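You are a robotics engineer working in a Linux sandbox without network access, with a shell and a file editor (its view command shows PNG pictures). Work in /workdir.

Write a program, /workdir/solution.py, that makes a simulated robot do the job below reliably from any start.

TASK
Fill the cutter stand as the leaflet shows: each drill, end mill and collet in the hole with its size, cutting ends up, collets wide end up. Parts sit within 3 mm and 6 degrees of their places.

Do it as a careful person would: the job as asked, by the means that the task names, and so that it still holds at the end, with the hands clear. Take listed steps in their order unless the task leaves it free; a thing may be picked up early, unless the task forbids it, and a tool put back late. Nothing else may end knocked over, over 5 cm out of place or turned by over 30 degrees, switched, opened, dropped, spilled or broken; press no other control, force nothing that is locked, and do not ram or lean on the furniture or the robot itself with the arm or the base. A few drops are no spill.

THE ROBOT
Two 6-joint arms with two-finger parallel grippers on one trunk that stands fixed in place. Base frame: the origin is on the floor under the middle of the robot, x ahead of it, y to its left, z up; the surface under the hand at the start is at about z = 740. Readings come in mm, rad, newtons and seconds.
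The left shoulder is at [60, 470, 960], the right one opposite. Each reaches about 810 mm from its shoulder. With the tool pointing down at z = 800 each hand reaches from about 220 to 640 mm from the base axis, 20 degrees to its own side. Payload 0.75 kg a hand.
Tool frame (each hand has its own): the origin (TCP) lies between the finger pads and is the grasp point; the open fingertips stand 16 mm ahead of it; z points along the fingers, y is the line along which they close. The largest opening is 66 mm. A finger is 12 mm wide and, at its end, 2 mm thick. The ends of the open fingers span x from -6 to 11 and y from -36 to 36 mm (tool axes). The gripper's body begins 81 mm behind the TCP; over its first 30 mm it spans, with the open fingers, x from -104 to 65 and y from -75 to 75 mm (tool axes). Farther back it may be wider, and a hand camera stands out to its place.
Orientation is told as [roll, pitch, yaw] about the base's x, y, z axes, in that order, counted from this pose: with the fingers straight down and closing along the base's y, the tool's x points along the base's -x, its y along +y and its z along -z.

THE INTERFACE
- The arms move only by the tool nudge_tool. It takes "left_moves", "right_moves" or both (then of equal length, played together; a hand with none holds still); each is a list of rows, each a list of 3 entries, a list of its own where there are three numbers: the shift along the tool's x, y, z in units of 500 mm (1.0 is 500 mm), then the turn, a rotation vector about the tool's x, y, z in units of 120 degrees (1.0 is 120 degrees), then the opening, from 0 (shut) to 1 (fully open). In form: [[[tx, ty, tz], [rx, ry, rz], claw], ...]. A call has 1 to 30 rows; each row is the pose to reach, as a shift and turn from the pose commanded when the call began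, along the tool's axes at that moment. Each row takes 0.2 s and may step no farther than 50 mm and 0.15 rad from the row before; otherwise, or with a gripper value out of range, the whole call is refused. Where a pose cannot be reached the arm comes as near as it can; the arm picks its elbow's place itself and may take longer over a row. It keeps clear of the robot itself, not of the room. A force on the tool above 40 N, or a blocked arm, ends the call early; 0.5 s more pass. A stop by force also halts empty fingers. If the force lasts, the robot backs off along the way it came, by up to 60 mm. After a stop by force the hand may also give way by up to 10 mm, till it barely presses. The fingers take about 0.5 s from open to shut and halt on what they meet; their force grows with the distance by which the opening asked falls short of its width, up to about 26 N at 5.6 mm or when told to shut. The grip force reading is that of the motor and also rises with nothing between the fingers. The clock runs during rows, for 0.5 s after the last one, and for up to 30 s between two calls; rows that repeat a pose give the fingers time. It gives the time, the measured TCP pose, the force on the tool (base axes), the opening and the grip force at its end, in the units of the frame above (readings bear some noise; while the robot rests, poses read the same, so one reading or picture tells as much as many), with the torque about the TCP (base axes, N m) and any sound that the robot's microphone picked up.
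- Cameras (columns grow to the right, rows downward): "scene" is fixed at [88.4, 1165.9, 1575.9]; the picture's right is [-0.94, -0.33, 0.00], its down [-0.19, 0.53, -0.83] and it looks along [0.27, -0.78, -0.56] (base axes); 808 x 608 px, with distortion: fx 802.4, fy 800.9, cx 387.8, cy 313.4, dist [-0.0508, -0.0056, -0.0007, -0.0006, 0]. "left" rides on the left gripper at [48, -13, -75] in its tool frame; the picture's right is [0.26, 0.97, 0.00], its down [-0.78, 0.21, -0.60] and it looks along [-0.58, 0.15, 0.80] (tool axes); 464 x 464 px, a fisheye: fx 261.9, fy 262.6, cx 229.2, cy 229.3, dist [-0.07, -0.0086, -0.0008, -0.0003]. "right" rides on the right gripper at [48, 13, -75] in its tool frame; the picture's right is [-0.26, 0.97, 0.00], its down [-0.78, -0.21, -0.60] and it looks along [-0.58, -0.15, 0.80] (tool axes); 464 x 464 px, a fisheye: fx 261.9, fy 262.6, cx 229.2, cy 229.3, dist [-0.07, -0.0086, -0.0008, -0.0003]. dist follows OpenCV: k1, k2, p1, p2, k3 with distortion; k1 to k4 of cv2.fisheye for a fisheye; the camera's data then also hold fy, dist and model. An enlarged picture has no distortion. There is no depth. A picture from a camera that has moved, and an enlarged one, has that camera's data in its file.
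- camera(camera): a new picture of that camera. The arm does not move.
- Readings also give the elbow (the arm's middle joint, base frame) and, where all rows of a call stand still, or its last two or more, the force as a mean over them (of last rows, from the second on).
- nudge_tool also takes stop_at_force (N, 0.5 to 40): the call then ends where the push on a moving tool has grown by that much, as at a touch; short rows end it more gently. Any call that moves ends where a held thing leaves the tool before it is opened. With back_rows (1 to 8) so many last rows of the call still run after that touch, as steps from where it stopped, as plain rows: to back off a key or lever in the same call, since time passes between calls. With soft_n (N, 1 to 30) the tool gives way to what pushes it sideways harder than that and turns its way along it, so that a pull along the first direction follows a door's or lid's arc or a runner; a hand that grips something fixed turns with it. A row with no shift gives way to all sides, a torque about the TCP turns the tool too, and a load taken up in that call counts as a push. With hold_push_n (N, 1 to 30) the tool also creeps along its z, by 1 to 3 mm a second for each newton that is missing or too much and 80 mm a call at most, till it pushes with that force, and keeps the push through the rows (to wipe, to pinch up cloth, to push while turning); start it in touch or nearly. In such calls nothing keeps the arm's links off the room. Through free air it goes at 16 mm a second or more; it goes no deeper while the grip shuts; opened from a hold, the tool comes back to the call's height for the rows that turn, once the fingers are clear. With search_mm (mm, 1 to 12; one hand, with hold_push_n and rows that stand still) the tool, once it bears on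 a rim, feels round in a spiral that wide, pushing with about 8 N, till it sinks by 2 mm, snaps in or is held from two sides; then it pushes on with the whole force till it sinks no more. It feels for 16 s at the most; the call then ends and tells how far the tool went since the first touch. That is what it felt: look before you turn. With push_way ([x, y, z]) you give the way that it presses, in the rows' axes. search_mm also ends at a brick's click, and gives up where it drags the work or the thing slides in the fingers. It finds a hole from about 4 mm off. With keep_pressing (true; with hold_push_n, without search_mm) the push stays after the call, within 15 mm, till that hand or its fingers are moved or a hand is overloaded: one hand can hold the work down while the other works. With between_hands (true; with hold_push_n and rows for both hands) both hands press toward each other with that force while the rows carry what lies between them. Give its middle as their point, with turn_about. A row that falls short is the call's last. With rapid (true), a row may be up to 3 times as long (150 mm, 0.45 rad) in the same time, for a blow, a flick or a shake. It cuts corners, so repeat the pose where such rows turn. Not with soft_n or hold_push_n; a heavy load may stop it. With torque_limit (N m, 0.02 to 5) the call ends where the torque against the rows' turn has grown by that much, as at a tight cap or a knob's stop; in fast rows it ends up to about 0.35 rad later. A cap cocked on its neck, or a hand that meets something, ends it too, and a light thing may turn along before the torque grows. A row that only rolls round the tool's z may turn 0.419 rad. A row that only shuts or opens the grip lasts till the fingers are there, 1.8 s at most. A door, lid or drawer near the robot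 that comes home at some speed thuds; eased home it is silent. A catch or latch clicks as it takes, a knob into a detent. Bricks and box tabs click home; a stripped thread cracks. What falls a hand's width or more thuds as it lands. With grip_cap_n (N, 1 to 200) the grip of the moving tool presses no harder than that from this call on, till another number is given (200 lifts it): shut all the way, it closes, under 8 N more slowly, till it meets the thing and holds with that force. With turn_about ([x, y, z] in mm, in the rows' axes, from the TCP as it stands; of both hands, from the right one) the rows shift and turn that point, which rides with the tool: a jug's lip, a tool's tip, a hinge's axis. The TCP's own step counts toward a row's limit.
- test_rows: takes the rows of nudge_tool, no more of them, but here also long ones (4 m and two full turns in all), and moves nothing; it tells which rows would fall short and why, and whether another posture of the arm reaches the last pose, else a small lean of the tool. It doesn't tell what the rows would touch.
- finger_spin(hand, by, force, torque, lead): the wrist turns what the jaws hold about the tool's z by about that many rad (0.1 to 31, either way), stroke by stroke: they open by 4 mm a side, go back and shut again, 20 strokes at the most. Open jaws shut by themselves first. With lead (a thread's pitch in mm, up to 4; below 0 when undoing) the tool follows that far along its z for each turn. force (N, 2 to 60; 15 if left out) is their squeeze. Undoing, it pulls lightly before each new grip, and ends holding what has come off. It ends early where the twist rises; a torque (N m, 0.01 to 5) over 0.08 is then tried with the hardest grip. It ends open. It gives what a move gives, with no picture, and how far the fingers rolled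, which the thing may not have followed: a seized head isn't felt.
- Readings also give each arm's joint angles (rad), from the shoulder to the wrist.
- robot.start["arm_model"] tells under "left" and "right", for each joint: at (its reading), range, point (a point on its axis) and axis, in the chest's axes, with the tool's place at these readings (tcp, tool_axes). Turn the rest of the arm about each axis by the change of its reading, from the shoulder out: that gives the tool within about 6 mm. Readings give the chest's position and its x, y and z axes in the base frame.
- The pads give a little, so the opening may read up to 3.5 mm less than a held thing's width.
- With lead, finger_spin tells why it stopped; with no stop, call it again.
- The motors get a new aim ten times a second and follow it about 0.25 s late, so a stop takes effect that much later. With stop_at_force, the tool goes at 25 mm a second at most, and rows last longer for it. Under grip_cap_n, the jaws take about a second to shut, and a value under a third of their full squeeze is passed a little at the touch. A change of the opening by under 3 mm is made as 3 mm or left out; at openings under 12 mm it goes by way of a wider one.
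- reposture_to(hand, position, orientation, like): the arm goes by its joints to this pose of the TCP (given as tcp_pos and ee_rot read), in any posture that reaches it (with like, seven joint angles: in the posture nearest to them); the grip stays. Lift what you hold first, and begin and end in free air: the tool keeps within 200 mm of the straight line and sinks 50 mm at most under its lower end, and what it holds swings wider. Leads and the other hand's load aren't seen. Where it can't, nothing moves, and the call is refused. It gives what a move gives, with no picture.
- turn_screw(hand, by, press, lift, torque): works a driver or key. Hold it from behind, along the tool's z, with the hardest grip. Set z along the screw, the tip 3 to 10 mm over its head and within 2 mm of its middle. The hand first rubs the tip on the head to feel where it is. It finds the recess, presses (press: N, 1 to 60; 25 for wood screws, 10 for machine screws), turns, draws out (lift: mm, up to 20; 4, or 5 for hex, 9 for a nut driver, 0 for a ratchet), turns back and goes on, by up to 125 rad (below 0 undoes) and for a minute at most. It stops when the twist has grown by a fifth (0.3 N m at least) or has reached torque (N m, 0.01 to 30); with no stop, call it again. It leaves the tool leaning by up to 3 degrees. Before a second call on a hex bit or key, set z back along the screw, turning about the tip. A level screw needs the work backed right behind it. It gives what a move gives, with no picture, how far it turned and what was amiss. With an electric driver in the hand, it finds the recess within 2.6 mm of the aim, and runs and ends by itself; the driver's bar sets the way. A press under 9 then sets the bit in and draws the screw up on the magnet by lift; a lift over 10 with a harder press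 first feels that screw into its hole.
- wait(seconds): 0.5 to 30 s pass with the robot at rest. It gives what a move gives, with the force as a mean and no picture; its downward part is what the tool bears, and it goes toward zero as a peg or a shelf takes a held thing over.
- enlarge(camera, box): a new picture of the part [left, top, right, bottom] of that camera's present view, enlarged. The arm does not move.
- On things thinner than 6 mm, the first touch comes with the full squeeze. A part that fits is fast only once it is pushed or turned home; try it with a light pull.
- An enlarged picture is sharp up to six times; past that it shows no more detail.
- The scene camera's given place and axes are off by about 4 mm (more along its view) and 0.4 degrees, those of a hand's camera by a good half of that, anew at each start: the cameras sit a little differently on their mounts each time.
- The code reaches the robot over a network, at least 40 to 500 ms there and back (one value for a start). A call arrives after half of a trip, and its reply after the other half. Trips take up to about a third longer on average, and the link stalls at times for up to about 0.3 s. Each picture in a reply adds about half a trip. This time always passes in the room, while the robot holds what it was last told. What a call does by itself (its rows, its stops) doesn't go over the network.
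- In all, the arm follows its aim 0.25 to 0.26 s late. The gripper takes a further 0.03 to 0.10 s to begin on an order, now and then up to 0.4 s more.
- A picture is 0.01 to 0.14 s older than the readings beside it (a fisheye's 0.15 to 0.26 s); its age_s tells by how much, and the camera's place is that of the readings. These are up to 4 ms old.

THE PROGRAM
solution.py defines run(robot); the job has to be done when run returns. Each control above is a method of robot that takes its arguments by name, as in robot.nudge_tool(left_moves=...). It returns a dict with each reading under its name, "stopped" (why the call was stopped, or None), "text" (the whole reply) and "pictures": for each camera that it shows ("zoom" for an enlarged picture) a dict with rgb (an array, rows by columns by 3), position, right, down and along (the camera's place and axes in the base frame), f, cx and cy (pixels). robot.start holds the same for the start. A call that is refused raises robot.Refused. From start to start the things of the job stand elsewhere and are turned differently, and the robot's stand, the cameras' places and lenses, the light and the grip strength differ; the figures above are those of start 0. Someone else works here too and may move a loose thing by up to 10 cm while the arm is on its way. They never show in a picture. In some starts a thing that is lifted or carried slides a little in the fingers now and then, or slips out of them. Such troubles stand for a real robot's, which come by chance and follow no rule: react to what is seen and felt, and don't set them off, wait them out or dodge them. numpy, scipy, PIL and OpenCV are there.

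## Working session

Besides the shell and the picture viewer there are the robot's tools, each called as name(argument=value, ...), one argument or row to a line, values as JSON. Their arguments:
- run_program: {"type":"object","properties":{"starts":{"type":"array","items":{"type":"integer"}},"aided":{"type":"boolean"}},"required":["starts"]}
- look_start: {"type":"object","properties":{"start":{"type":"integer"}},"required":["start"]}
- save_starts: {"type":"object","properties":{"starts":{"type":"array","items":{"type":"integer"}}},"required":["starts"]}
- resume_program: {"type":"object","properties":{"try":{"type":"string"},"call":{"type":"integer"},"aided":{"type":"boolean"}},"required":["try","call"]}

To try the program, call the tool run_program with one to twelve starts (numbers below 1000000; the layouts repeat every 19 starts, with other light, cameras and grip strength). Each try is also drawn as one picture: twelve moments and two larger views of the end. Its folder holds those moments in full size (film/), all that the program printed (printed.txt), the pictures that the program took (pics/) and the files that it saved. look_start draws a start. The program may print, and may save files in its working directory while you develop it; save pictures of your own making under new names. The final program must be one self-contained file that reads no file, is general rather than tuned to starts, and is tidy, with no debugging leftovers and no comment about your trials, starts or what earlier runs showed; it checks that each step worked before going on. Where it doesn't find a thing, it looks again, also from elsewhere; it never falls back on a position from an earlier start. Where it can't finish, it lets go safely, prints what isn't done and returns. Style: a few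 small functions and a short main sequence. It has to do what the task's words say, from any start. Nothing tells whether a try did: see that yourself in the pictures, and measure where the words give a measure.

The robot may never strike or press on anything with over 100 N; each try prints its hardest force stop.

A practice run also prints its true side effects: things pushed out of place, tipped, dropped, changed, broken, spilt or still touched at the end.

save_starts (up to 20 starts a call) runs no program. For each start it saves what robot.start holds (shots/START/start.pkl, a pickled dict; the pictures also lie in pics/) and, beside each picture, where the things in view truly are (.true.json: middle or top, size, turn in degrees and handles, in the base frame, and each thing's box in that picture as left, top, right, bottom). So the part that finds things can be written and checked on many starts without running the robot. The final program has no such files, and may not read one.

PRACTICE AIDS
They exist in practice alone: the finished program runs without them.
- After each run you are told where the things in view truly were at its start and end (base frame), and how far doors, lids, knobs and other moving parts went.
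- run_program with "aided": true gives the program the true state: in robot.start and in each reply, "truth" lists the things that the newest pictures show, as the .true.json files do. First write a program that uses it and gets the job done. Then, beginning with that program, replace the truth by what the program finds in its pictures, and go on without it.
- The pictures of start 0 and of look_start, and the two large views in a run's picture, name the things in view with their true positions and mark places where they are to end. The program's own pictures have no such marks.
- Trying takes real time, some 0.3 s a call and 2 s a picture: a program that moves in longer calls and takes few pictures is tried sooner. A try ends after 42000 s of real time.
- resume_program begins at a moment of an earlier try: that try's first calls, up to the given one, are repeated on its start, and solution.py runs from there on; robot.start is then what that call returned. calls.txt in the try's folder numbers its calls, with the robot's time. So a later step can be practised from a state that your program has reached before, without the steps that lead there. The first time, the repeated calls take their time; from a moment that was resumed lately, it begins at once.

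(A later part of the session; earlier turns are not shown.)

```bash
cd /workdir; ls; ls dev src runs; wc -l src/*.py; cat solution.py
```

```text
dev
pics
runs
shots
solution.py
src
start0
v
dev:
__pycache__
base.py
build.py
core.py
core015.py
ed.py
exp.py
exp_all.py
exp_drills.py
exp_search.py
f1.py
f2.py
f3.py
f4.py
f5.py
fit1.py
fit2.py
fit3.py
geo.py
glyphs.json
held.pkl
l6.py
loc.py
mksnaps.py
mont.py
rec.py
ref4.pkl
ref4b.pkl
replay.py
shots.py
spy.py
surv.pkl
t1.py
t10.py
t11.py
t12.py
t13.py
t14.py
t15.py
t16.py
t17.py
t18.py
t19.py
t2.py
t20.py
t21.py
t22.py
t23.py
t24.py
t25.py
t26.py
t27.py
t28.py
t29.py
t3.py
t30.py
t31.py
t4.py
t5.py
t6.py
t7.py
t8.py
t9.py

runs:
002_start4
003_start6
003_start9
004_start8
004_start9
005_start5
006_start9
007_start9
008_start9
009_start9
010_start9
011_start0
011_start1
012_start14
012_start2
012_start3
012_start31
012_start5
012_start7
013_start5
014_start0
014_start4
015_start0
015_start14
015_start4
015_start7

src:
10_head.py
15_glyphs.py
20_geometry.py
30_pictures.py
32_board.py
35_room.py
36_finding.py
40_arm.py
45_outline.py
50_plan.py
55_setup.py
56_survey.py
58_checks.py
60_steps.py
70_main.py
   37 src/10_head.py
   18 src/15_glyphs.py
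  115 src/20_geometry.py
  125 src/30_pictures.py
   30 src/32_board.py
   91 src/35_room.py
  108 src/36_finding.py
  248 src/40_arm.py
  106 src/45_outline.py
  104 src/50_plan.py
   45 src/55_setup.py
   96 src/56_survey.py
   57 src/58_checks.py
  226 src/60_steps.py
   38 src/70_main.py
 1444 total
import sys; sys.path.insert(0,'/workdir/dev')
from spy import spy
run=spy()
```

```bash
cd /workdir; cat src/10_head.py src/20_geometry.py src/40_arm.py
```

```text
"""Fill the cutter stand as its leaflet shows: drills, then end mills, then collets.

Lengths are in mm. Places are told in the stand's frame: its origin is under the stand's middle,
on the mat, with x toward the drills' row, y toward the small sizes and z up.
"""
import contextlib
import copy
import functools
from dataclasses import dataclass

import cv2
import numpy as np
from scipy.optimize import least_squares
from scipy.spatial.transform import Rotation

MAX_OPENING = 66.0
MAT_HEIGHT = 754.0

# The parts, named by kind and size, and the stand's holes
DRILL, MILL, COLLET = "drill", "end mill", "collet"
HOLES = {**{(DRILL, 6 + i): np.array([57.0, 111 - 37 * i, 50]) for i in range(7)},
         **{(MILL, 6 + 2 * i): np.array([7.0, 105 - 42 * i, 36]) for i in range(6)},
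         **{(COLLET, 6 + 2 * i): np.array([-43.0, 105 - 42 * i, 22]) for i in range(6)}}
HOLE_DEPTH = {DRILL: 30.5, MILL: 20.5, COLLET: 14.0}
LENGTHS = dict(zip(HOLES, [93, 109, 117, 125, 133, 142, 151, 57, 63, 72, 83, 87, 92] + [34] * 6))
COLLET_RADIUS = 13.0
LABEL_OFFSET = np.array([-23.0, 0, 0])

# The board and what is fixed to it, as boxes (lowest corner, highest corner)
MAT = np.array([[-190, -405, -14], [130, 407, 0]], float)
STEPS = np.array([[[x, -135, 0], [x + 50, 135, top]] for x, top in ((-75, 22), (-25, 36), (25, 50))], float)
RAILS = {DRILL: np.array([[[x - 5, 162, 0], [x + 5, 405, 18]] for x in (-62.5, -2.5)]),
         MILL: np.array([[[x - 5, -399, 0], [x + 5, -167, 18]] for x in (21.5, 57.5)])}
TRAYS = np.array([[[x - 18, -372, 0], [x + 18, -179, 7]] for x in (-129, -64)], float)
CLEATS = np.array([[[-20, y - 5, 0], [20, y + 5, 10]] for y in (-141, 141)]
                  + [[[-86, y - 20, 0], [-76, y + 20, 10]] for y in (-75, 75)], float)
WOOD = np.vstack([STEPS, *RAILS.values(), TRAYS, CLEATS])


# ---------------------------------------------------------------- geometry

EX, EY, EZ = np.eye(3)


def unit(v):
    return v / np.linalg.norm(v, axis=-1, keepdims=True)


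def turn(axis, angle=1.0):
    """Rotation matrices for one or many rotation vectors axis * angle."""
    vectors = np.asarray(angle, float)[..., None] * axis
    return Rotation.from_rotvec(vectors.reshape(-1, 3)).as_matrix().reshape(vectors.shape + (3,))


def turn_of(R):
    return Rotation.from_matrix(R).as_rotvec()


def pose(R, p):
    R, p = np.asarray(R, float), np.asarray(p, float)
    T = np.zeros(np.broadcast_shapes(R.shape[:-2], p.shape[:-1]) + (4, 4))
    T[..., :3, :3], T[..., :3, 3], T[..., 3, 3] = R, p, 1
    return T


def inverse(T):
    return np.linalg.inv(T)


def apply(T, points):
    """Points carried by a pose; many poses give one set of points each."""
    points = np.asarray(points, float)
    if points.ndim == 1:
        return T[..., :3, :3] @ points + T[..., :3, 3]
    return points @ np.swapaxes(T[..., :3, :3], -1, -2) + T[..., None, :3, 3]


def shifted(T, by):
    return pose(T[..., :3, :3], T[..., :3, 3] + by)


def drawn_back(T, by):
    return shifted(T, -by * T[..., :3, 2])


def between(A, B, share):
    """Poses on the straight way from A to B."""
    R = turn(turn_of(B[:3, :3] @ A[:3, :3].T), share) @ A[:3, :3]
    return pose(R, A[:3, 3] + np.asarray(share)[..., None] * (B[:3, 3] - A[:3, 3]))


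def facing(yaw, tilt, roll=0.0):
    """Tool axes (degrees): fingers down, rolled, tilted toward the heading yaw."""
    yaw, tilt, roll = np.radians(np.broadcast_arrays(yaw, tilt, roll))
    return turn(EZ, yaw) @ turn(EY, -tilt) @ turn(EZ, roll) @ np.diag([-1.0, 1, -1])


def choices(*ranges):
    return [a.ravel() for a in np.meshgrid(*ranges, indexing="ij")]


# ---------------------------------------------------------------- kinematics
# Joints: waist, shoulder and elbow pitch, forearm roll, wrist bend, tool roll.

TOOL_AXES = np.array([[0, 0, 1], [0, 1, 0], [-1, 0, 0.0]])


def link_axes(q):
    upper = turn(EZ, q[..., 0]) @ turn(EY, q[..., 1])
    fore = upper @ turn(EY, q[..., 2])
    rolled = fore @ turn(EX, q[..., 3])
    return upper, fore, rolled, rolled @ turn(EY, q[..., 4]) @ turn(EX, q[..., 5])


def forward(links, q):
    """The tool's pose as seen from the shoulder."""
    upper, fore, _, hand = link_axes(q)
    return pose(hand @ TOOL_AXES,
                links[0] * upper[..., 0] + links[1] * fore[..., 0] + links[2] * hand[..., 0])


def backward(links, T):
    """Joint angles, elbow up; a pose out of reach gives a straight elbow."""
    wrist = T[..., :3, 3] - links[2] * T[..., :3, 2]
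    far = np.linalg.norm(wrist, axis=-1)
    elbow = np.arccos(np.clip((far**2 - links[0]**2 - links[1]**2) / (2 * links[0] * links[1]), -1, 1))
    waist = np.arctan2(wrist[..., 1], wrist[..., 0])
    shoulder = -np.arcsin(wrist[..., 2] / far) - np.arctan2(
        links[1] * np.sin(elbow), links[0] + links[1] * np.cos(elbow))
    fore = turn(EZ, waist) @ turn(EY, shoulder + elbow)
    W = np.swapaxes(fore, -1, -2) @ T[..., :3, :3] @ TOOL_AXES.T
    return np.stack([waist, shoulder, elbow, np.arctan2(W[..., 1, 0], -W[..., 2, 0]),
                     np.arccos(np.clip(W[..., 0, 0], -1, 1)), np.arctan2(W[..., 0, 1], W[..., 0, 2])], -1)


def weight_torque(q):
    """Roughly what the arm's own weight does to each joint, in N m."""
    upper, fore, rolled, hand = link_axes(q)
    m3 = 0.9 * (90 * hand[..., 0] + 15 * hand[..., 2])
    m2 = m3 + 420 * fore[..., 0]
    m1 = m2 + 686 * upper[..., 0]
    pairs = [(m1, EZ), (m1, upper[..., 1]), (m2, upper[..., 1]),
             (m3, fore[..., 0]), (m3, rolled[..., 1]), (m3, hand[..., 0])]
    return np.stack([(np.cross(m, -9.81e-3 * EZ) * axis).sum(-1) for m, axis in pairs], -1)


def joint_room(q):
    """How far (rad) the joints stay from their limits, a straight elbow or wrist, and too low a forearm."""
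    low = np.array([-1.55, -2.9, 0.2, -2.9, 0.25, -2.95])
    high = np.array([1.55, -0.17, 2.8, 2.9, 2.15, 2.95])
    wrist_height = -300 * (np.sin(q[..., 1]) + np.sin(q[..., 1] + q[..., 2]))
    return np.minimum(np.minimum(q - low, high - q).min(-1), (wrist_height + 95) / 150)


# ---------------------------------------------------------------- an arm

# Spread of an arm's errors: shoulder shift and turn, joint zeros, joint flex, camera shift and turn.
ERROR_SPREAD = np.array([20, 20, 5, 0.004, 0.004, 0.05] + [1e-6, 0.02, 0.02, 0.04, 0.04, 0.04]
                        + [1e-6, 0.001, 0.002, 0.006, 0.006, 0.006] + [2.5, 2.5, 3.5, 0.004, 0.004, 0.004])
FRICTION_BAND = np.array([0.006, 0.012, 0.0068, 0.005, 0.0045, 0.005])
LAG_NOISE = np.array([0.0012, 0.0015, 0.002, 0.006, 0.003, 0.006])


class Arm:
    """One arm with its camera. Poses are true ones in the stand's frame, by a model fitted on the labels."""

    def __init__(self, robot, side, parts):
        self.robot, self.side, self.parts, self.reply = robot, side, parts, robot.start
        self.sign = 1 if side == "left" else -1
        model = robot.start["arm_model"][side]
        points = np.array([model["point"][i] for i in (1, 3, 5)] + [model["tcp"]])
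        self.links = np.linalg.norm(np.diff(points, axis=0), axis=1)
        self.shoulder = pose(np.eye(3), points[0] + np.round(robot.start["chest position"]))
        self.base = np.eye(4)
        self.errors = np.zeros(len(ERROR_SPREAD))
        self.mount, self.tint, self.sightings = None, None, []
        self.command, self.opening = self.joints(), MAX_OPENING
        self.lag = np.array([0 * FRICTION_BAND, FRICTION_BAND]).T
        self.lag_doubt = np.array([np.diag([0.006**2, (band / 4) ** 2]) for band in FRICTION_BAND])
        self.other = None
        self.held, self.grasp = None, None  # the part in the fingers and its ends in the tool's frame

    # What the readings mean

    def reading(self, name):
        return self.reply[f"{self.side}_{name}"]

    def read_pose(self):
        R = Rotation.from_euler("xyz", self.reading("ee_rot")).as_matrix()
        return pose(R @ facing(0, 0), self.reading("tcp_pos"))

    def joints(self):
        return backward(self.links, inverse(self.shoulder) @ self.read_pose())

    def root(self, errors):
        return self.base @ self.shoulder @ pose(turn(errors[3:6]), errors[:3])

    def tool(self, q=None, errors=None):
        """Where the tool truly is at these joint readings."""
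        q = self.joints() if q is None else q
        e = self.errors if errors is None else errors
        return self.root(e) @ forward(self.links, q + e[6:12] + e[12:18] * weight_torque(q))

    def eye(self, errors=None):
        """The camera's pose in the tool's frame."""
        e = self.errors if errors is None else errors
        return self.mount @ pose(turn(e[21:24]), e[18:21])

    def solve(self, T):
        """The joint readings at which the tool truly has this pose."""
        q = backward(self.links, inverse(self.root(self.errors)) @ T) - self.errors[6:12]
        return q - self.errors[12:18] * weight_torque(q)

    def refit(self):
        """Fit the arm's errors to all labels that its camera has seen."""
        q = np.array([s[0] for s in self.sightings])
        which = np.concatenate([[i] * len(s[1]) for i, s in enumerate(self.sightings)])
        places, rays = (np.vstack([s[k] for s in self.sightings]) for k in (1, 2))

        def misfit(x):
            errors = x * ERROR_SPREAD
            cameras = inverse(self.tool(q, errors) @ self.eye(errors))[which]
            miss = np.cross(rays, apply(cameras, places[:, None])[:, 0]).ravel() / 0.5
            return np.append(miss / (1 + miss**2 / 4) ** 0.25, x)

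        self.errors = least_squares(misfit, self.errors / ERROR_SPREAD, method="lm", xtol=1e-4).x * ERROR_SPREAD

    # Looking

    def look(self):
        """A picture from the hand at rest."""
        self.reply = self.robot.wait(seconds=0.5)
        return self.view_of(self.robot.camera(camera=self.side)["pictures"][self.side])

    def zoom(self, points, least=80):
        """An enlarged picture of some points in the room."""
        lens = self.robot.start["pictures"][self.side]
        uv = project(lens, apply(inverse(self.tool() @ self.eye()), points))
        half = np.clip(np.ptp(uv, axis=0).max() / 2, least / 2, 150)
        middle = np.clip((uv.min(0) + uv.max(0)) / 2, half, np.array(lens["rgb"].shape[1::-1]) - half)
        box = [int(v) for v in (*(middle - half), *(middle + half))]
        return self.view_of(self.robot.enlarge(camera=self.side, box=box)["pictures"]["zoom"])

    def view_of(self, picture):
        if self.mount is None:
            self.mount = inverse(self.read_pose()) @ camera_pose(picture)
        q = backward(self.links, inverse(self.shoulder) @ camera_pose(picture) @ inverse(self.mount))
        view = View(picture, self.tool(q) @ self.eye())
        self.tint = mat_tint(view.rgb, self.tint)
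        view.q, view.tool, view.opening, view.tint = q, self.tool(q), self.reading("finger_gap"), self.tint
        return view

    def learn(self, view, reaches=(3,), least=3):
        """Improve the model with the labels in a view; tells whether there were enough."""
        known, errors = self.sightings, self.errors
        for reach in reaches:
            places, seen = find_labels(view, reach)
            if len(places) < least:
                self.sightings, self.errors = known, errors
                break
            self.sightings = known + [(view.q, places, unit(apply(inverse(view.place), seen)))]
            self.refit()
            view.place = self.tool(view.q) @ self.eye()
        return self.sightings is not known

    # Free room

    def balls(self, opening=None):
        hand = hand_balls(self.sign, round(self.opening if opening is None else opening))
        return hand if self.held is None else np.vstack([hand, rod_balls(self.grasp, self.held.radius)])

    def obstacles(self, but=None):
        """The parts that lie or stand about, as rods."""
        return [(p.ends, p.radius) for p in self.parts
                if p.ends is not None and p not in (but, self.held, self.other.held)]

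    def gap_to_other(self, T, balls):
        theirs, place = self.other.balls(), self.other.tool()
        if np.linalg.norm(T[..., :3, 3] - place[:3, 3], axis=-1).min() > 450:
            return np.full(T.shape[:-2], np.inf)
        theirs = np.c_[apply(place, theirs[:, :3]), theirs[:, 3]]
        return ball_gap(apply(T, balls[:, :3]), balls[:, 3], theirs).min(-1)

    def leeway(self, q):
        T, balls = self.tool(q), self.balls()
        return np.minimum(clearance(T, balls, self.obstacles()), self.gap_to_other(T, balls))

    def is_free(self, start, end, margin):
        """Whether the way by the joints keeps the margin, or near its ends nearly as much room as they have."""
        far = np.linalg.norm(np.diff(self.tool(np.array([start, end]))[:, :3, 3], axis=0))
        far += 150 * np.abs(end - start).max()
        share = np.linspace(0, 1, int(far / 20) + 4)
        gaps = self.leeway(start + share[:, None] * (end - start))
        needed = np.minimum(gaps[0] - 1 + 0.08 * far * share, gaps[-1] - 1 + 0.08 * far * (1 - share))
        return (gaps >= np.minimum(needed, margin)).all()

    def route(self, T, margin):
        """The shortest free way to a pose, as joint readings, by way of raised poses where need be; or None."""
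        def raised(T):
            back = unit((self.root(self.errors) - T)[:3, 3] * [1, 1, 0])
            q = self.solve(np.array([shifted(T, up * EZ + far * back) for up, far in (
                (0, 0), (50, 0), (50, 20), (40, 70), (110, 30), (100, 140), (190, 80), (230, 170))]))
            return [q[0], *q[1:][(joint_room(q[1:]) > 0) & (self.leeway(q[1:]) > margin)]]

        outs, ins = raised(self.tool()), raised(T)
        free_outs = [q for q in outs if q is outs[0] or self.is_free(outs[0], q, margin)]
        free_ins = [q for q in ins if q is ins[0] or self.is_free(q, ins[0], margin)]
        ways = [np.array([outs[0], a, b, ins[0]]) for a in free_outs for b in free_ins]
        ways.sort(key=lambda way: np.linalg.norm(np.diff(way, axis=0), axis=1).sum())
        return next((list(way[1:]) for way in ways if self.is_free(way[1], way[2], margin)), None)

    # Moving

    def send(self, commands, **options):
        """Run rows of joint commands; a call that stops early raises Trouble."""
        for first in range(0, len(commands), 30):
            chunk = np.array(commands[first:first + 30])
            steps = inverse(forward(self.links, self.command)) @ forward(self.links, chunk)
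            rows = [[(T[:3, 3] / 500).tolist(), (np.degrees(turn_of(T[:3, :3])) / 120).tolist(),
                     float(self.opening / MAX_OPENING)] for T in steps]
            self.reply = self.other.reply = self.robot.nudge_tool(**{f"{self.side}_moves": rows}, **options)
            self.command = chunk[-1]
            if self.reply["stopped"] or "out of reach" in self.reply["text"]:
                self.command = self.joints()
                self.lag_doubt[:, 0, 0] += 0.008**2
                raise Trouble(f"the {self.side} arm stopped: {self.reply['stopped'] or 'out of reach'}")

    def follow(self, path, in_air=True):
        """Bring the joint readings along a path, leading each joint by what its friction holds back."""
        start = here = self.joints()
        if joint_room(np.array(path)).min() < min(-0.12, joint_room(start) - 0.02):
            raise Trouble(f"the {self.side} arm cannot take that way")
        middle, half = self.lag.T
        way, commands = np.zeros(6), []
        self.lag_doubt[:, 0, 0] += (0.004 * np.abs(path[-1] - start).max()) ** 2 + 0.0005**2
        for q in path:
            moves = np.abs(q - here) > 0.0004
            way = np.where(moves, np.sign(q - here), way)
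            if not commands:
                commands.append(here - middle + way * half)
            here = np.where(moves, q, here)
            commands.append(here - middle + way * half)
        self.send(self.in_small_steps(commands + commands[-1:] * 2 + [here - middle]))
        if in_air:
            self.learn_lag(way, self.joints() - start, self.joints() - here)

    def in_small_steps(self, commands):
        rows = [self.command]
        for q in commands:
            step = inverse(forward(self.links, rows[-1])) @ forward(self.links, q)
            count = max(np.linalg.norm(step[:3, 3]) / 42, np.linalg.norm(turn_of(step[:3, :3])) / 0.125)
            rows += list(np.linspace(rows[-1], q, int(count) + 2)[1:])
        return rows[1:]

    def learn_lag(self, way, moved, missed):
        """Update the middle and half width of each joint's friction band."""
        for j in np.flatnonzero(way):
            h = np.array([1, -way[j]])
            if abs(moved[j]) > 0.001 or missed[j] * way[j] < 0:
                gain = self.lag_doubt[j] @ h / (h @ self.lag_doubt[j] @ h + LAG_NOISE[j] ** 2)
                self.lag[j] += gain * missed[j]
                self.lag_doubt[j] -= np.outer(gain, h @ self.lag_doubt[j])

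    def swing(self, stops):
        """Go through some joint readings, starting and stopping gently."""
        path = [self.joints()]
        for end in stops:
            start = path[-1]
            poses = forward(self.links, np.linspace(start, end, 9))
            length = np.linalg.norm(np.diff(poses[:, :3, 3], axis=0), axis=1).sum()
            if np.abs(end - start).max() > 0.004:
                count = int(max(length / 26, np.abs(end - start).max() / 0.085)) + 3
                share = 0.5 - 0.5 * np.cos(np.linspace(0, np.pi, count + 1)[1:])
                path += list(start + share[:, None] * (end - start))
        if len(path) > 1:
            self.follow(path[1:])

    def go(self, T, margin=22.0):
        """Go to a pose, keeping clear of everything known."""
        way = self.route(T, margin) or self.route(T, margin / 2)
        if way is None:
            raise Trouble(f"the {self.side} arm finds no free way")
        self.swing(way)

    def slide(self, T, step=6.0, in_air=True):
        """Go to a pose along a straight line."""
        start = self.tool()
        length = np.linalg.norm((T - start)[:3, 3]) + 150 * np.linalg.norm(turn_of(T[:3, :3] @ start[:3, :3].T))
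        count = int(length / step) + 2
        self.follow(self.solve(between(start, T, np.arange(1, count + 1) / count)), in_air)

    def grip(self, opening):
        self.opening = float(np.clip(opening, 0, MAX_OPENING))
        self.send([self.command] * 4)

    def rest_joints(self):
        return backward(self.links, pose(facing(0, 0), [270, 0, 90]))

    def park(self):
        self.go(self.tool(self.rest_joints()))
```

```bash
cd /workdir; cat src/60_steps.py src/70_main.py src/58_checks.py
```

```text
# ---------------------------------------------------------------- handling a part

# Where to aim beside a hole's middle, try after try: along the fingers and across them
ASIDES = [(0, 0), (0, 0), (1.3, 0), (-1.3, 0), (0, 1.2), (0, -1.2), (2.5, 0), (-2.5, 0)]


def close_on(arm, part):
    """Shut the fingers on a part and check by their gap that they have it."""
    arm.grip(0)
    if not fits_gap(arm, part, 3.0 if arm.other.held is part else 1.2):
        gap = arm.reading("finger_gap")
        arm.grip(pick_opening(part))
        arm.slide(drawn_back(arm.tool(), 45))
        if arm.other.held is not part:
            part.lose()
        raise Trouble(f"the fingers shut to {gap} mm on the {part}")
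    arm.held, arm.grasp = part, apply(inverse(arm.tool()), part.ends) * [1, 0, 1]


def let_go(arm, back=35):
    """Open the fingers and draw them off the part."""
    part, arm.held = arm.held, None
    arm.grip(release_opening(part))
    arm.slide(drawn_back(arm.tool(), back))


def take(arm, part, grasp):
    """Pick a part up from where it lies or stands."""
    arm.other.park()
    arm.grip(pick_opening(part))
    T = pick_pose(arm, part, grasp)[0]
    arm.go(shifted(T, 35 * EZ))
    check_place(arm, part, T)
    T, score = pick_pose(arm, part, grasp)
    if score < -0.1:
        raise Trouble(f"there is no room to take the {part}")
    arm.slide(shifted(T, 12 * EZ))
    arm.slide(T, 4)
    close_on(arm, part)
    part.taken_from = part.ends
    arm.slide(shifted(T, 40 * EZ), in_air=False)
    check_held(arm)


def hand_over(giver, taker):
    """Pass a cutter from one hand to the other."""
    part = giver.held
    turns = np.arange(0, 360, 30.0)
    grasp = max(grasps(part), key=lambda g: min(put_pose(taker, part, g, part.home())[1],
                                                hand_gaps(giver, taker, g, turns).max() / 8))
    G, offer = meeting(giver, taker, grasp)
    giver.go(G)
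    check_grasp(giver)
    T = giver.tool() @ offer
    taker.grip(pick_opening(part))
    taker.go(drawn_back(T, 45))
    check_held(giver)
    taker.slide(drawn_back(T, 15))
    taker.slide(T, 4)
    part.ends = apply(giver.tool(), giver.grasp)
    close_on(taker, part)
    let_go(giver, 55)
    check_held(taker)
    giver.park()


def enter_hole(arm, H):
    """Lower the held part's foot a little way into its hole; tells whether it went in."""
    part = arm.held
    depth = HOLE_DEPTH[part.kind]
    arm.slide(shifted(H, (depth + 6) * EZ), 3)
    arm.slide(shifted(H, (depth - 8) * EZ), 2.5, in_air=False)
    check_held(arm)
    if apply(arm.tool(), arm.grasp[0])[2] < part.hole[2] - 4:
        return True
    arm.slide(shifted(H, (depth + 12) * EZ), 4, in_air=False)
    return False


def reachable_put(arm, ends):
    T, score = put_pose(arm, arm.held, arm.grasp, ends)
    if score < -0.1:
        raise Trouble(f"the {arm.held} cannot be stood up as it is held")
    return T


def insert(arm):
    """Stand the held part in its hole."""
    part = arm.held
    arm.other.park()
    arm.go(shifted(reachable_put(arm, part.home()), (HOLE_DEPTH[part.kind] + 12) * EZ))
    for attempt, (along, across) in enumerate(ASIDES):
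        check_grasp(arm, 0.05 if attempt else 0.03)
        H = reachable_put(arm, part.home())
        aside = (along * np.cross(H[:3, 1], EZ) + across * H[:3, 1]) * (2 if part.kind == COLLET else 1)
        if enter_hole(arm, shifted(H, aside)):
            break
    else:
        raise Trouble(f"the {part} does not go into its hole")
    arm.slide(shifted(H, 3 * EZ), 4, in_air=False)
    part.ends = part.home()
    let_go(arm)
    part.seated = is_seated(arm, part)
    if not part.seated:
        arm.slide(shifted(arm.tool(), 20 * EZ))
        part.seated = is_seated(arm, part)
    if not part.seated:
        part.lose()
        raise Trouble(f"the {part} does not stand in its hole")


def set_down(arm, ends):
    """Stand or lay the held part down at these ends."""
    part = arm.held
    T = pick_pose(arm, Part(part.kind, part.size, ends), arm.grasp, part)[0]
    arm.go(shifted(T, 25 * EZ))
    check_held(arm)
    arm.slide(shifted(T, -1.0 * EZ), 3, in_air=False)
    part.ends = ends
    let_go(arm)


def relay_spot(giver, part):
    """Where on the bare mat a hand can best stand its collet, so that it can be brought home from there."""
    def worth(ends):
        moved = Part(part.kind, part.size, ends)
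        room = min([rod_distance(ends.mean(0), *rod) for rod in giver.obstacles(part)] + [99])
        onward = best_way([giver, giver.other], moved, grasps(part), part)[0]
        return min(pick_pose(giver, moved, giver.grasp, part)[1], room / 45, onward)

    spots = [part.lying(np.array([x, y, 0.0]), EZ) for x in (-120, -150) for y in range(-150, 121, 45)]
    return max(spots, key=worth)


def best_way(arms, part, options, but):
    """The best rating, arm and grasp for bringing a part home with one hand."""
    ways = [(min(pick_pose(arm, part, g, but)[1], put_pose(arm, but, g, part.home())[1]), arm, g)
            for arm in arms for g in options]
    return max(ways, key=lambda way: way[0])


def best_pick(arms, part):
    """The best rating, arm and grasp for picking a part up to pass it on."""
    options = grasps(part) if part.kind == COLLET else passing_grasps(part)
    return max(((pick_pose(arm, part, g)[1], arm, g) for arm in arms for g in options), key=lambda way: way[0])


def fetch(arms, part):
    """Pick a part up: with the hand that can bring it home, else with one that can pass it on."""
    way = best_way(arms, part, grasps(part), part)
    givers = [arm for arm in arms if part.kind == COLLET
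              or max(put_pose(arm.other, part, g, part.home())[1] for g in grasps(part)) > 0]
    if way[0] < 0.3 and givers:
        way = max(way, best_pick(givers, part), key=lambda way: way[0])
    score, arm, grasp = way
    if score > 0:
        take(arm, part, grasp)
        return
    near = [p for p in arm.parts if p.kind == COLLET and p is not part and p.ends is not None and not p.seated
            and rod_distance(p.ends[1], part.ends, part.radius) < 60]
    if not near:
        raise Trouble(f"no hand can take the {part}")
    persist(step_aside, arms, min(near, key=lambda p: rod_distance(p.ends[1], part.ends, part.radius)))


def holder(arms, part):
    return next((arm for arm in arms if arm.held is part), None)


def step_home(arms, part):
    """Do what brings a part nearer to its hole; tells whether it is there."""
    arm = holder(arms, part)
    if arm is None:
        (find_again if part.ends is None else fetch)(arms, part)
    elif put_pose(arm, part, arm.grasp, part.home())[1] > 0.1:
        insert(arm)
    elif part.kind == COLLET:
        set_down(arm, relay_spot(arm, part))
    else:
        hand_over(arm, arm.other)
    return part.seated


def step_aside(arms, part):
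    """Do what brings a collet out of the way; tells whether it is there."""
    arm = holder(arms, part)
    if arm:
        set_down(arm, relay_spot(arm, part))
    elif part.ends is None:
        find_again(arms, part)
    else:
        _, taker, grasp = best_pick(arms, part)
        take(taker, part, grasp)
    return arm is not None


def recover(arms):
    """After a step has failed: note what has left the fingers, and lift the hands clear."""
    for arm in arms:
        arm.reply = arm.robot.wait(seconds=0.5)
        if arm.held and not fits_gap(arm, arm.held, 3.0):
            part, arm.held = arm.held, None
            if arm.other.held is not part:
                part.ends = apply(arm.tool(), arm.grasp)
                part.lose()
    for arm in sorted(arms, key=lambda a: a.held is not None):
        if arm.leeway(arm.joints()) < 8:
            arm.slide(shifted(arm.tool(), 35 * EZ) if arm.held else drawn_back(arm.tool(), 40), in_air=False)


def persist(step, arms, part):
    """Repeat a step till it tells that it is done; after too many troubles, put the part back and give up."""
    troubles = 0
    for _ in range(20):
        try:
            if troubles > 5 or step(arms, part):
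                break
        except Trouble as trouble:
            print(f"Trouble: {trouble}")
            troubles += 1
            with contextlib.suppress(Trouble):
                recover(arms)
    if holder(arms, part):
        set_down(holder(arms, part), part.taken_from)


# ---------------------------------------------------------------- the job

ORDER = ([(DRILL, size) for size in (9, 8, 7, 6, 12, 11, 10)] + [(MILL, size) for size in range(16, 5, -2)]
         + [(COLLET, size) for size in range(6, 17, 2)])


def behind_stand(part):
    """Whether a part is a collet that the cutters would shut in, once they stand."""
    return part.kind == COLLET and part.ends is not None and part.ends[0, 0] > 0 and abs(part.ends[0, 1]) < 175


def fill_stand(robot, arms, parts):
    locate_board(robot, arms)
    for arm in arms:
        calibrate(arm)
        arm.park()
    search(arms, parts, SPOTS)
    for part in filter(behind_stand, parts):
        persist(step_aside, arms, part)
    for part in parts:
        persist(step_home, arms, part)


def run(robot):
    parts = [Part(*name) for name in ORDER]
    left, right = arms = [Arm(robot, side, parts) for side in ("left", "right")]
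    left.other, right.other = right, left
    try:
        fill_stand(robot, arms, parts)
    except (Trouble, robot.Refused) as trouble:
        print(f"Giving up: {trouble}")
    for arm in arms:
        with contextlib.suppress(Trouble, robot.Refused):
            arm.park()
    missing = [str(part) for part in parts if not part.seated]
    print(f"Not in the stand: {', '.join(missing)}" if missing else "All parts stand in their holes.")


# ---------------------------------------------------------------- checks

def fits_gap(arm, part, slack=2.5):
    return abs(arm.reading("finger_gap") + 1.2 - 2 * part.radius) < (3.0 if part.kind == COLLET else slack)


def check_place(arm, part, T):
    """From above the pose T for taking a part, see that it is still there, and just where."""
    view = arm.look()
    if part.kind == COLLET:
        found = find_bores(view, part.ends[1], 12, 0.5)
        if found and identify_collet(arm, found[0][0]) is part:
            return
    else:
        fit = ShankFit(part, apply(inverse(T), part.ends), [2, 0.02, 0.7, 0.01, 2])
        if fit.use_sides(view.told_in(T), 25, 5) > 0.45 and fit.use_foot(view.told_in(T), 7) > 0.55:
            part.ends = apply(T, fit.ends())
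            return
    part.lose()
    raise Trouble(f"the {part} is not where it was")


def check_held(arm):
    if not fits_gap(arm, arm.held):
        raise Trouble(f"the {arm.held} has left the fingers")


def check_grasp(arm, swivel=0.03):
    """See that the part is still held, and measure how a cutter lies in the fingers."""
    part, view = arm.held, arm.look()
    check_held(arm)
    arm.learn(view, least=2)
    if part.kind == COLLET:
        return
    fit = ShankFit(part, arm.grasp, [1.2, 0.015, 1.3, swivel, 1.5])
    length = min(30, fit.reach - 9)
    fit.use_sides(view.told_in(view.tool), length, 4.5)
    fit.use_foot(view.told_in(view.tool), 12)
    shank = fit.ends()[0] + np.outer([0, 30], axis_of(fit.ends()))
    view = arm.zoom(box_round(apply(arm.tool(), shank), part.radius + 4))
    fit.cues = []
    if min(fit.use_sides(view.told_in(view.tool), length, 1.5), fit.use_foot(view.told_in(view.tool), 2.5)) > 0.48:
        arm.grasp = fit.ends()


def is_seated(arm, part):
    """Whether the hand's camera shows a part standing in its hole."""
    view, home = arm.look(), part.home()
    if part.kind == COLLET:
        return bool(find_bores(arm.zoom(box_round(home[1:], 17), 40), home[1], 4, 0.35))
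    if part.kind == MILL:
        flutes = np.linspace(home[1] - 13 * EZ, home[1] - 3 * EZ, 10)[:, None] + np.outer(np.linspace(-2, 2, 9), EY)
        return metal(view, flutes)[1].mean() > 0.4
    fit = ShankFit(part, apply(inverse(view.tool), [part.hole, home[1]]), [0.8, 0.015, 0.8, 0.015, 0.1])
    return fit.use_sides(view.told_in(view.tool), 40, 2.5) > 0.64
```

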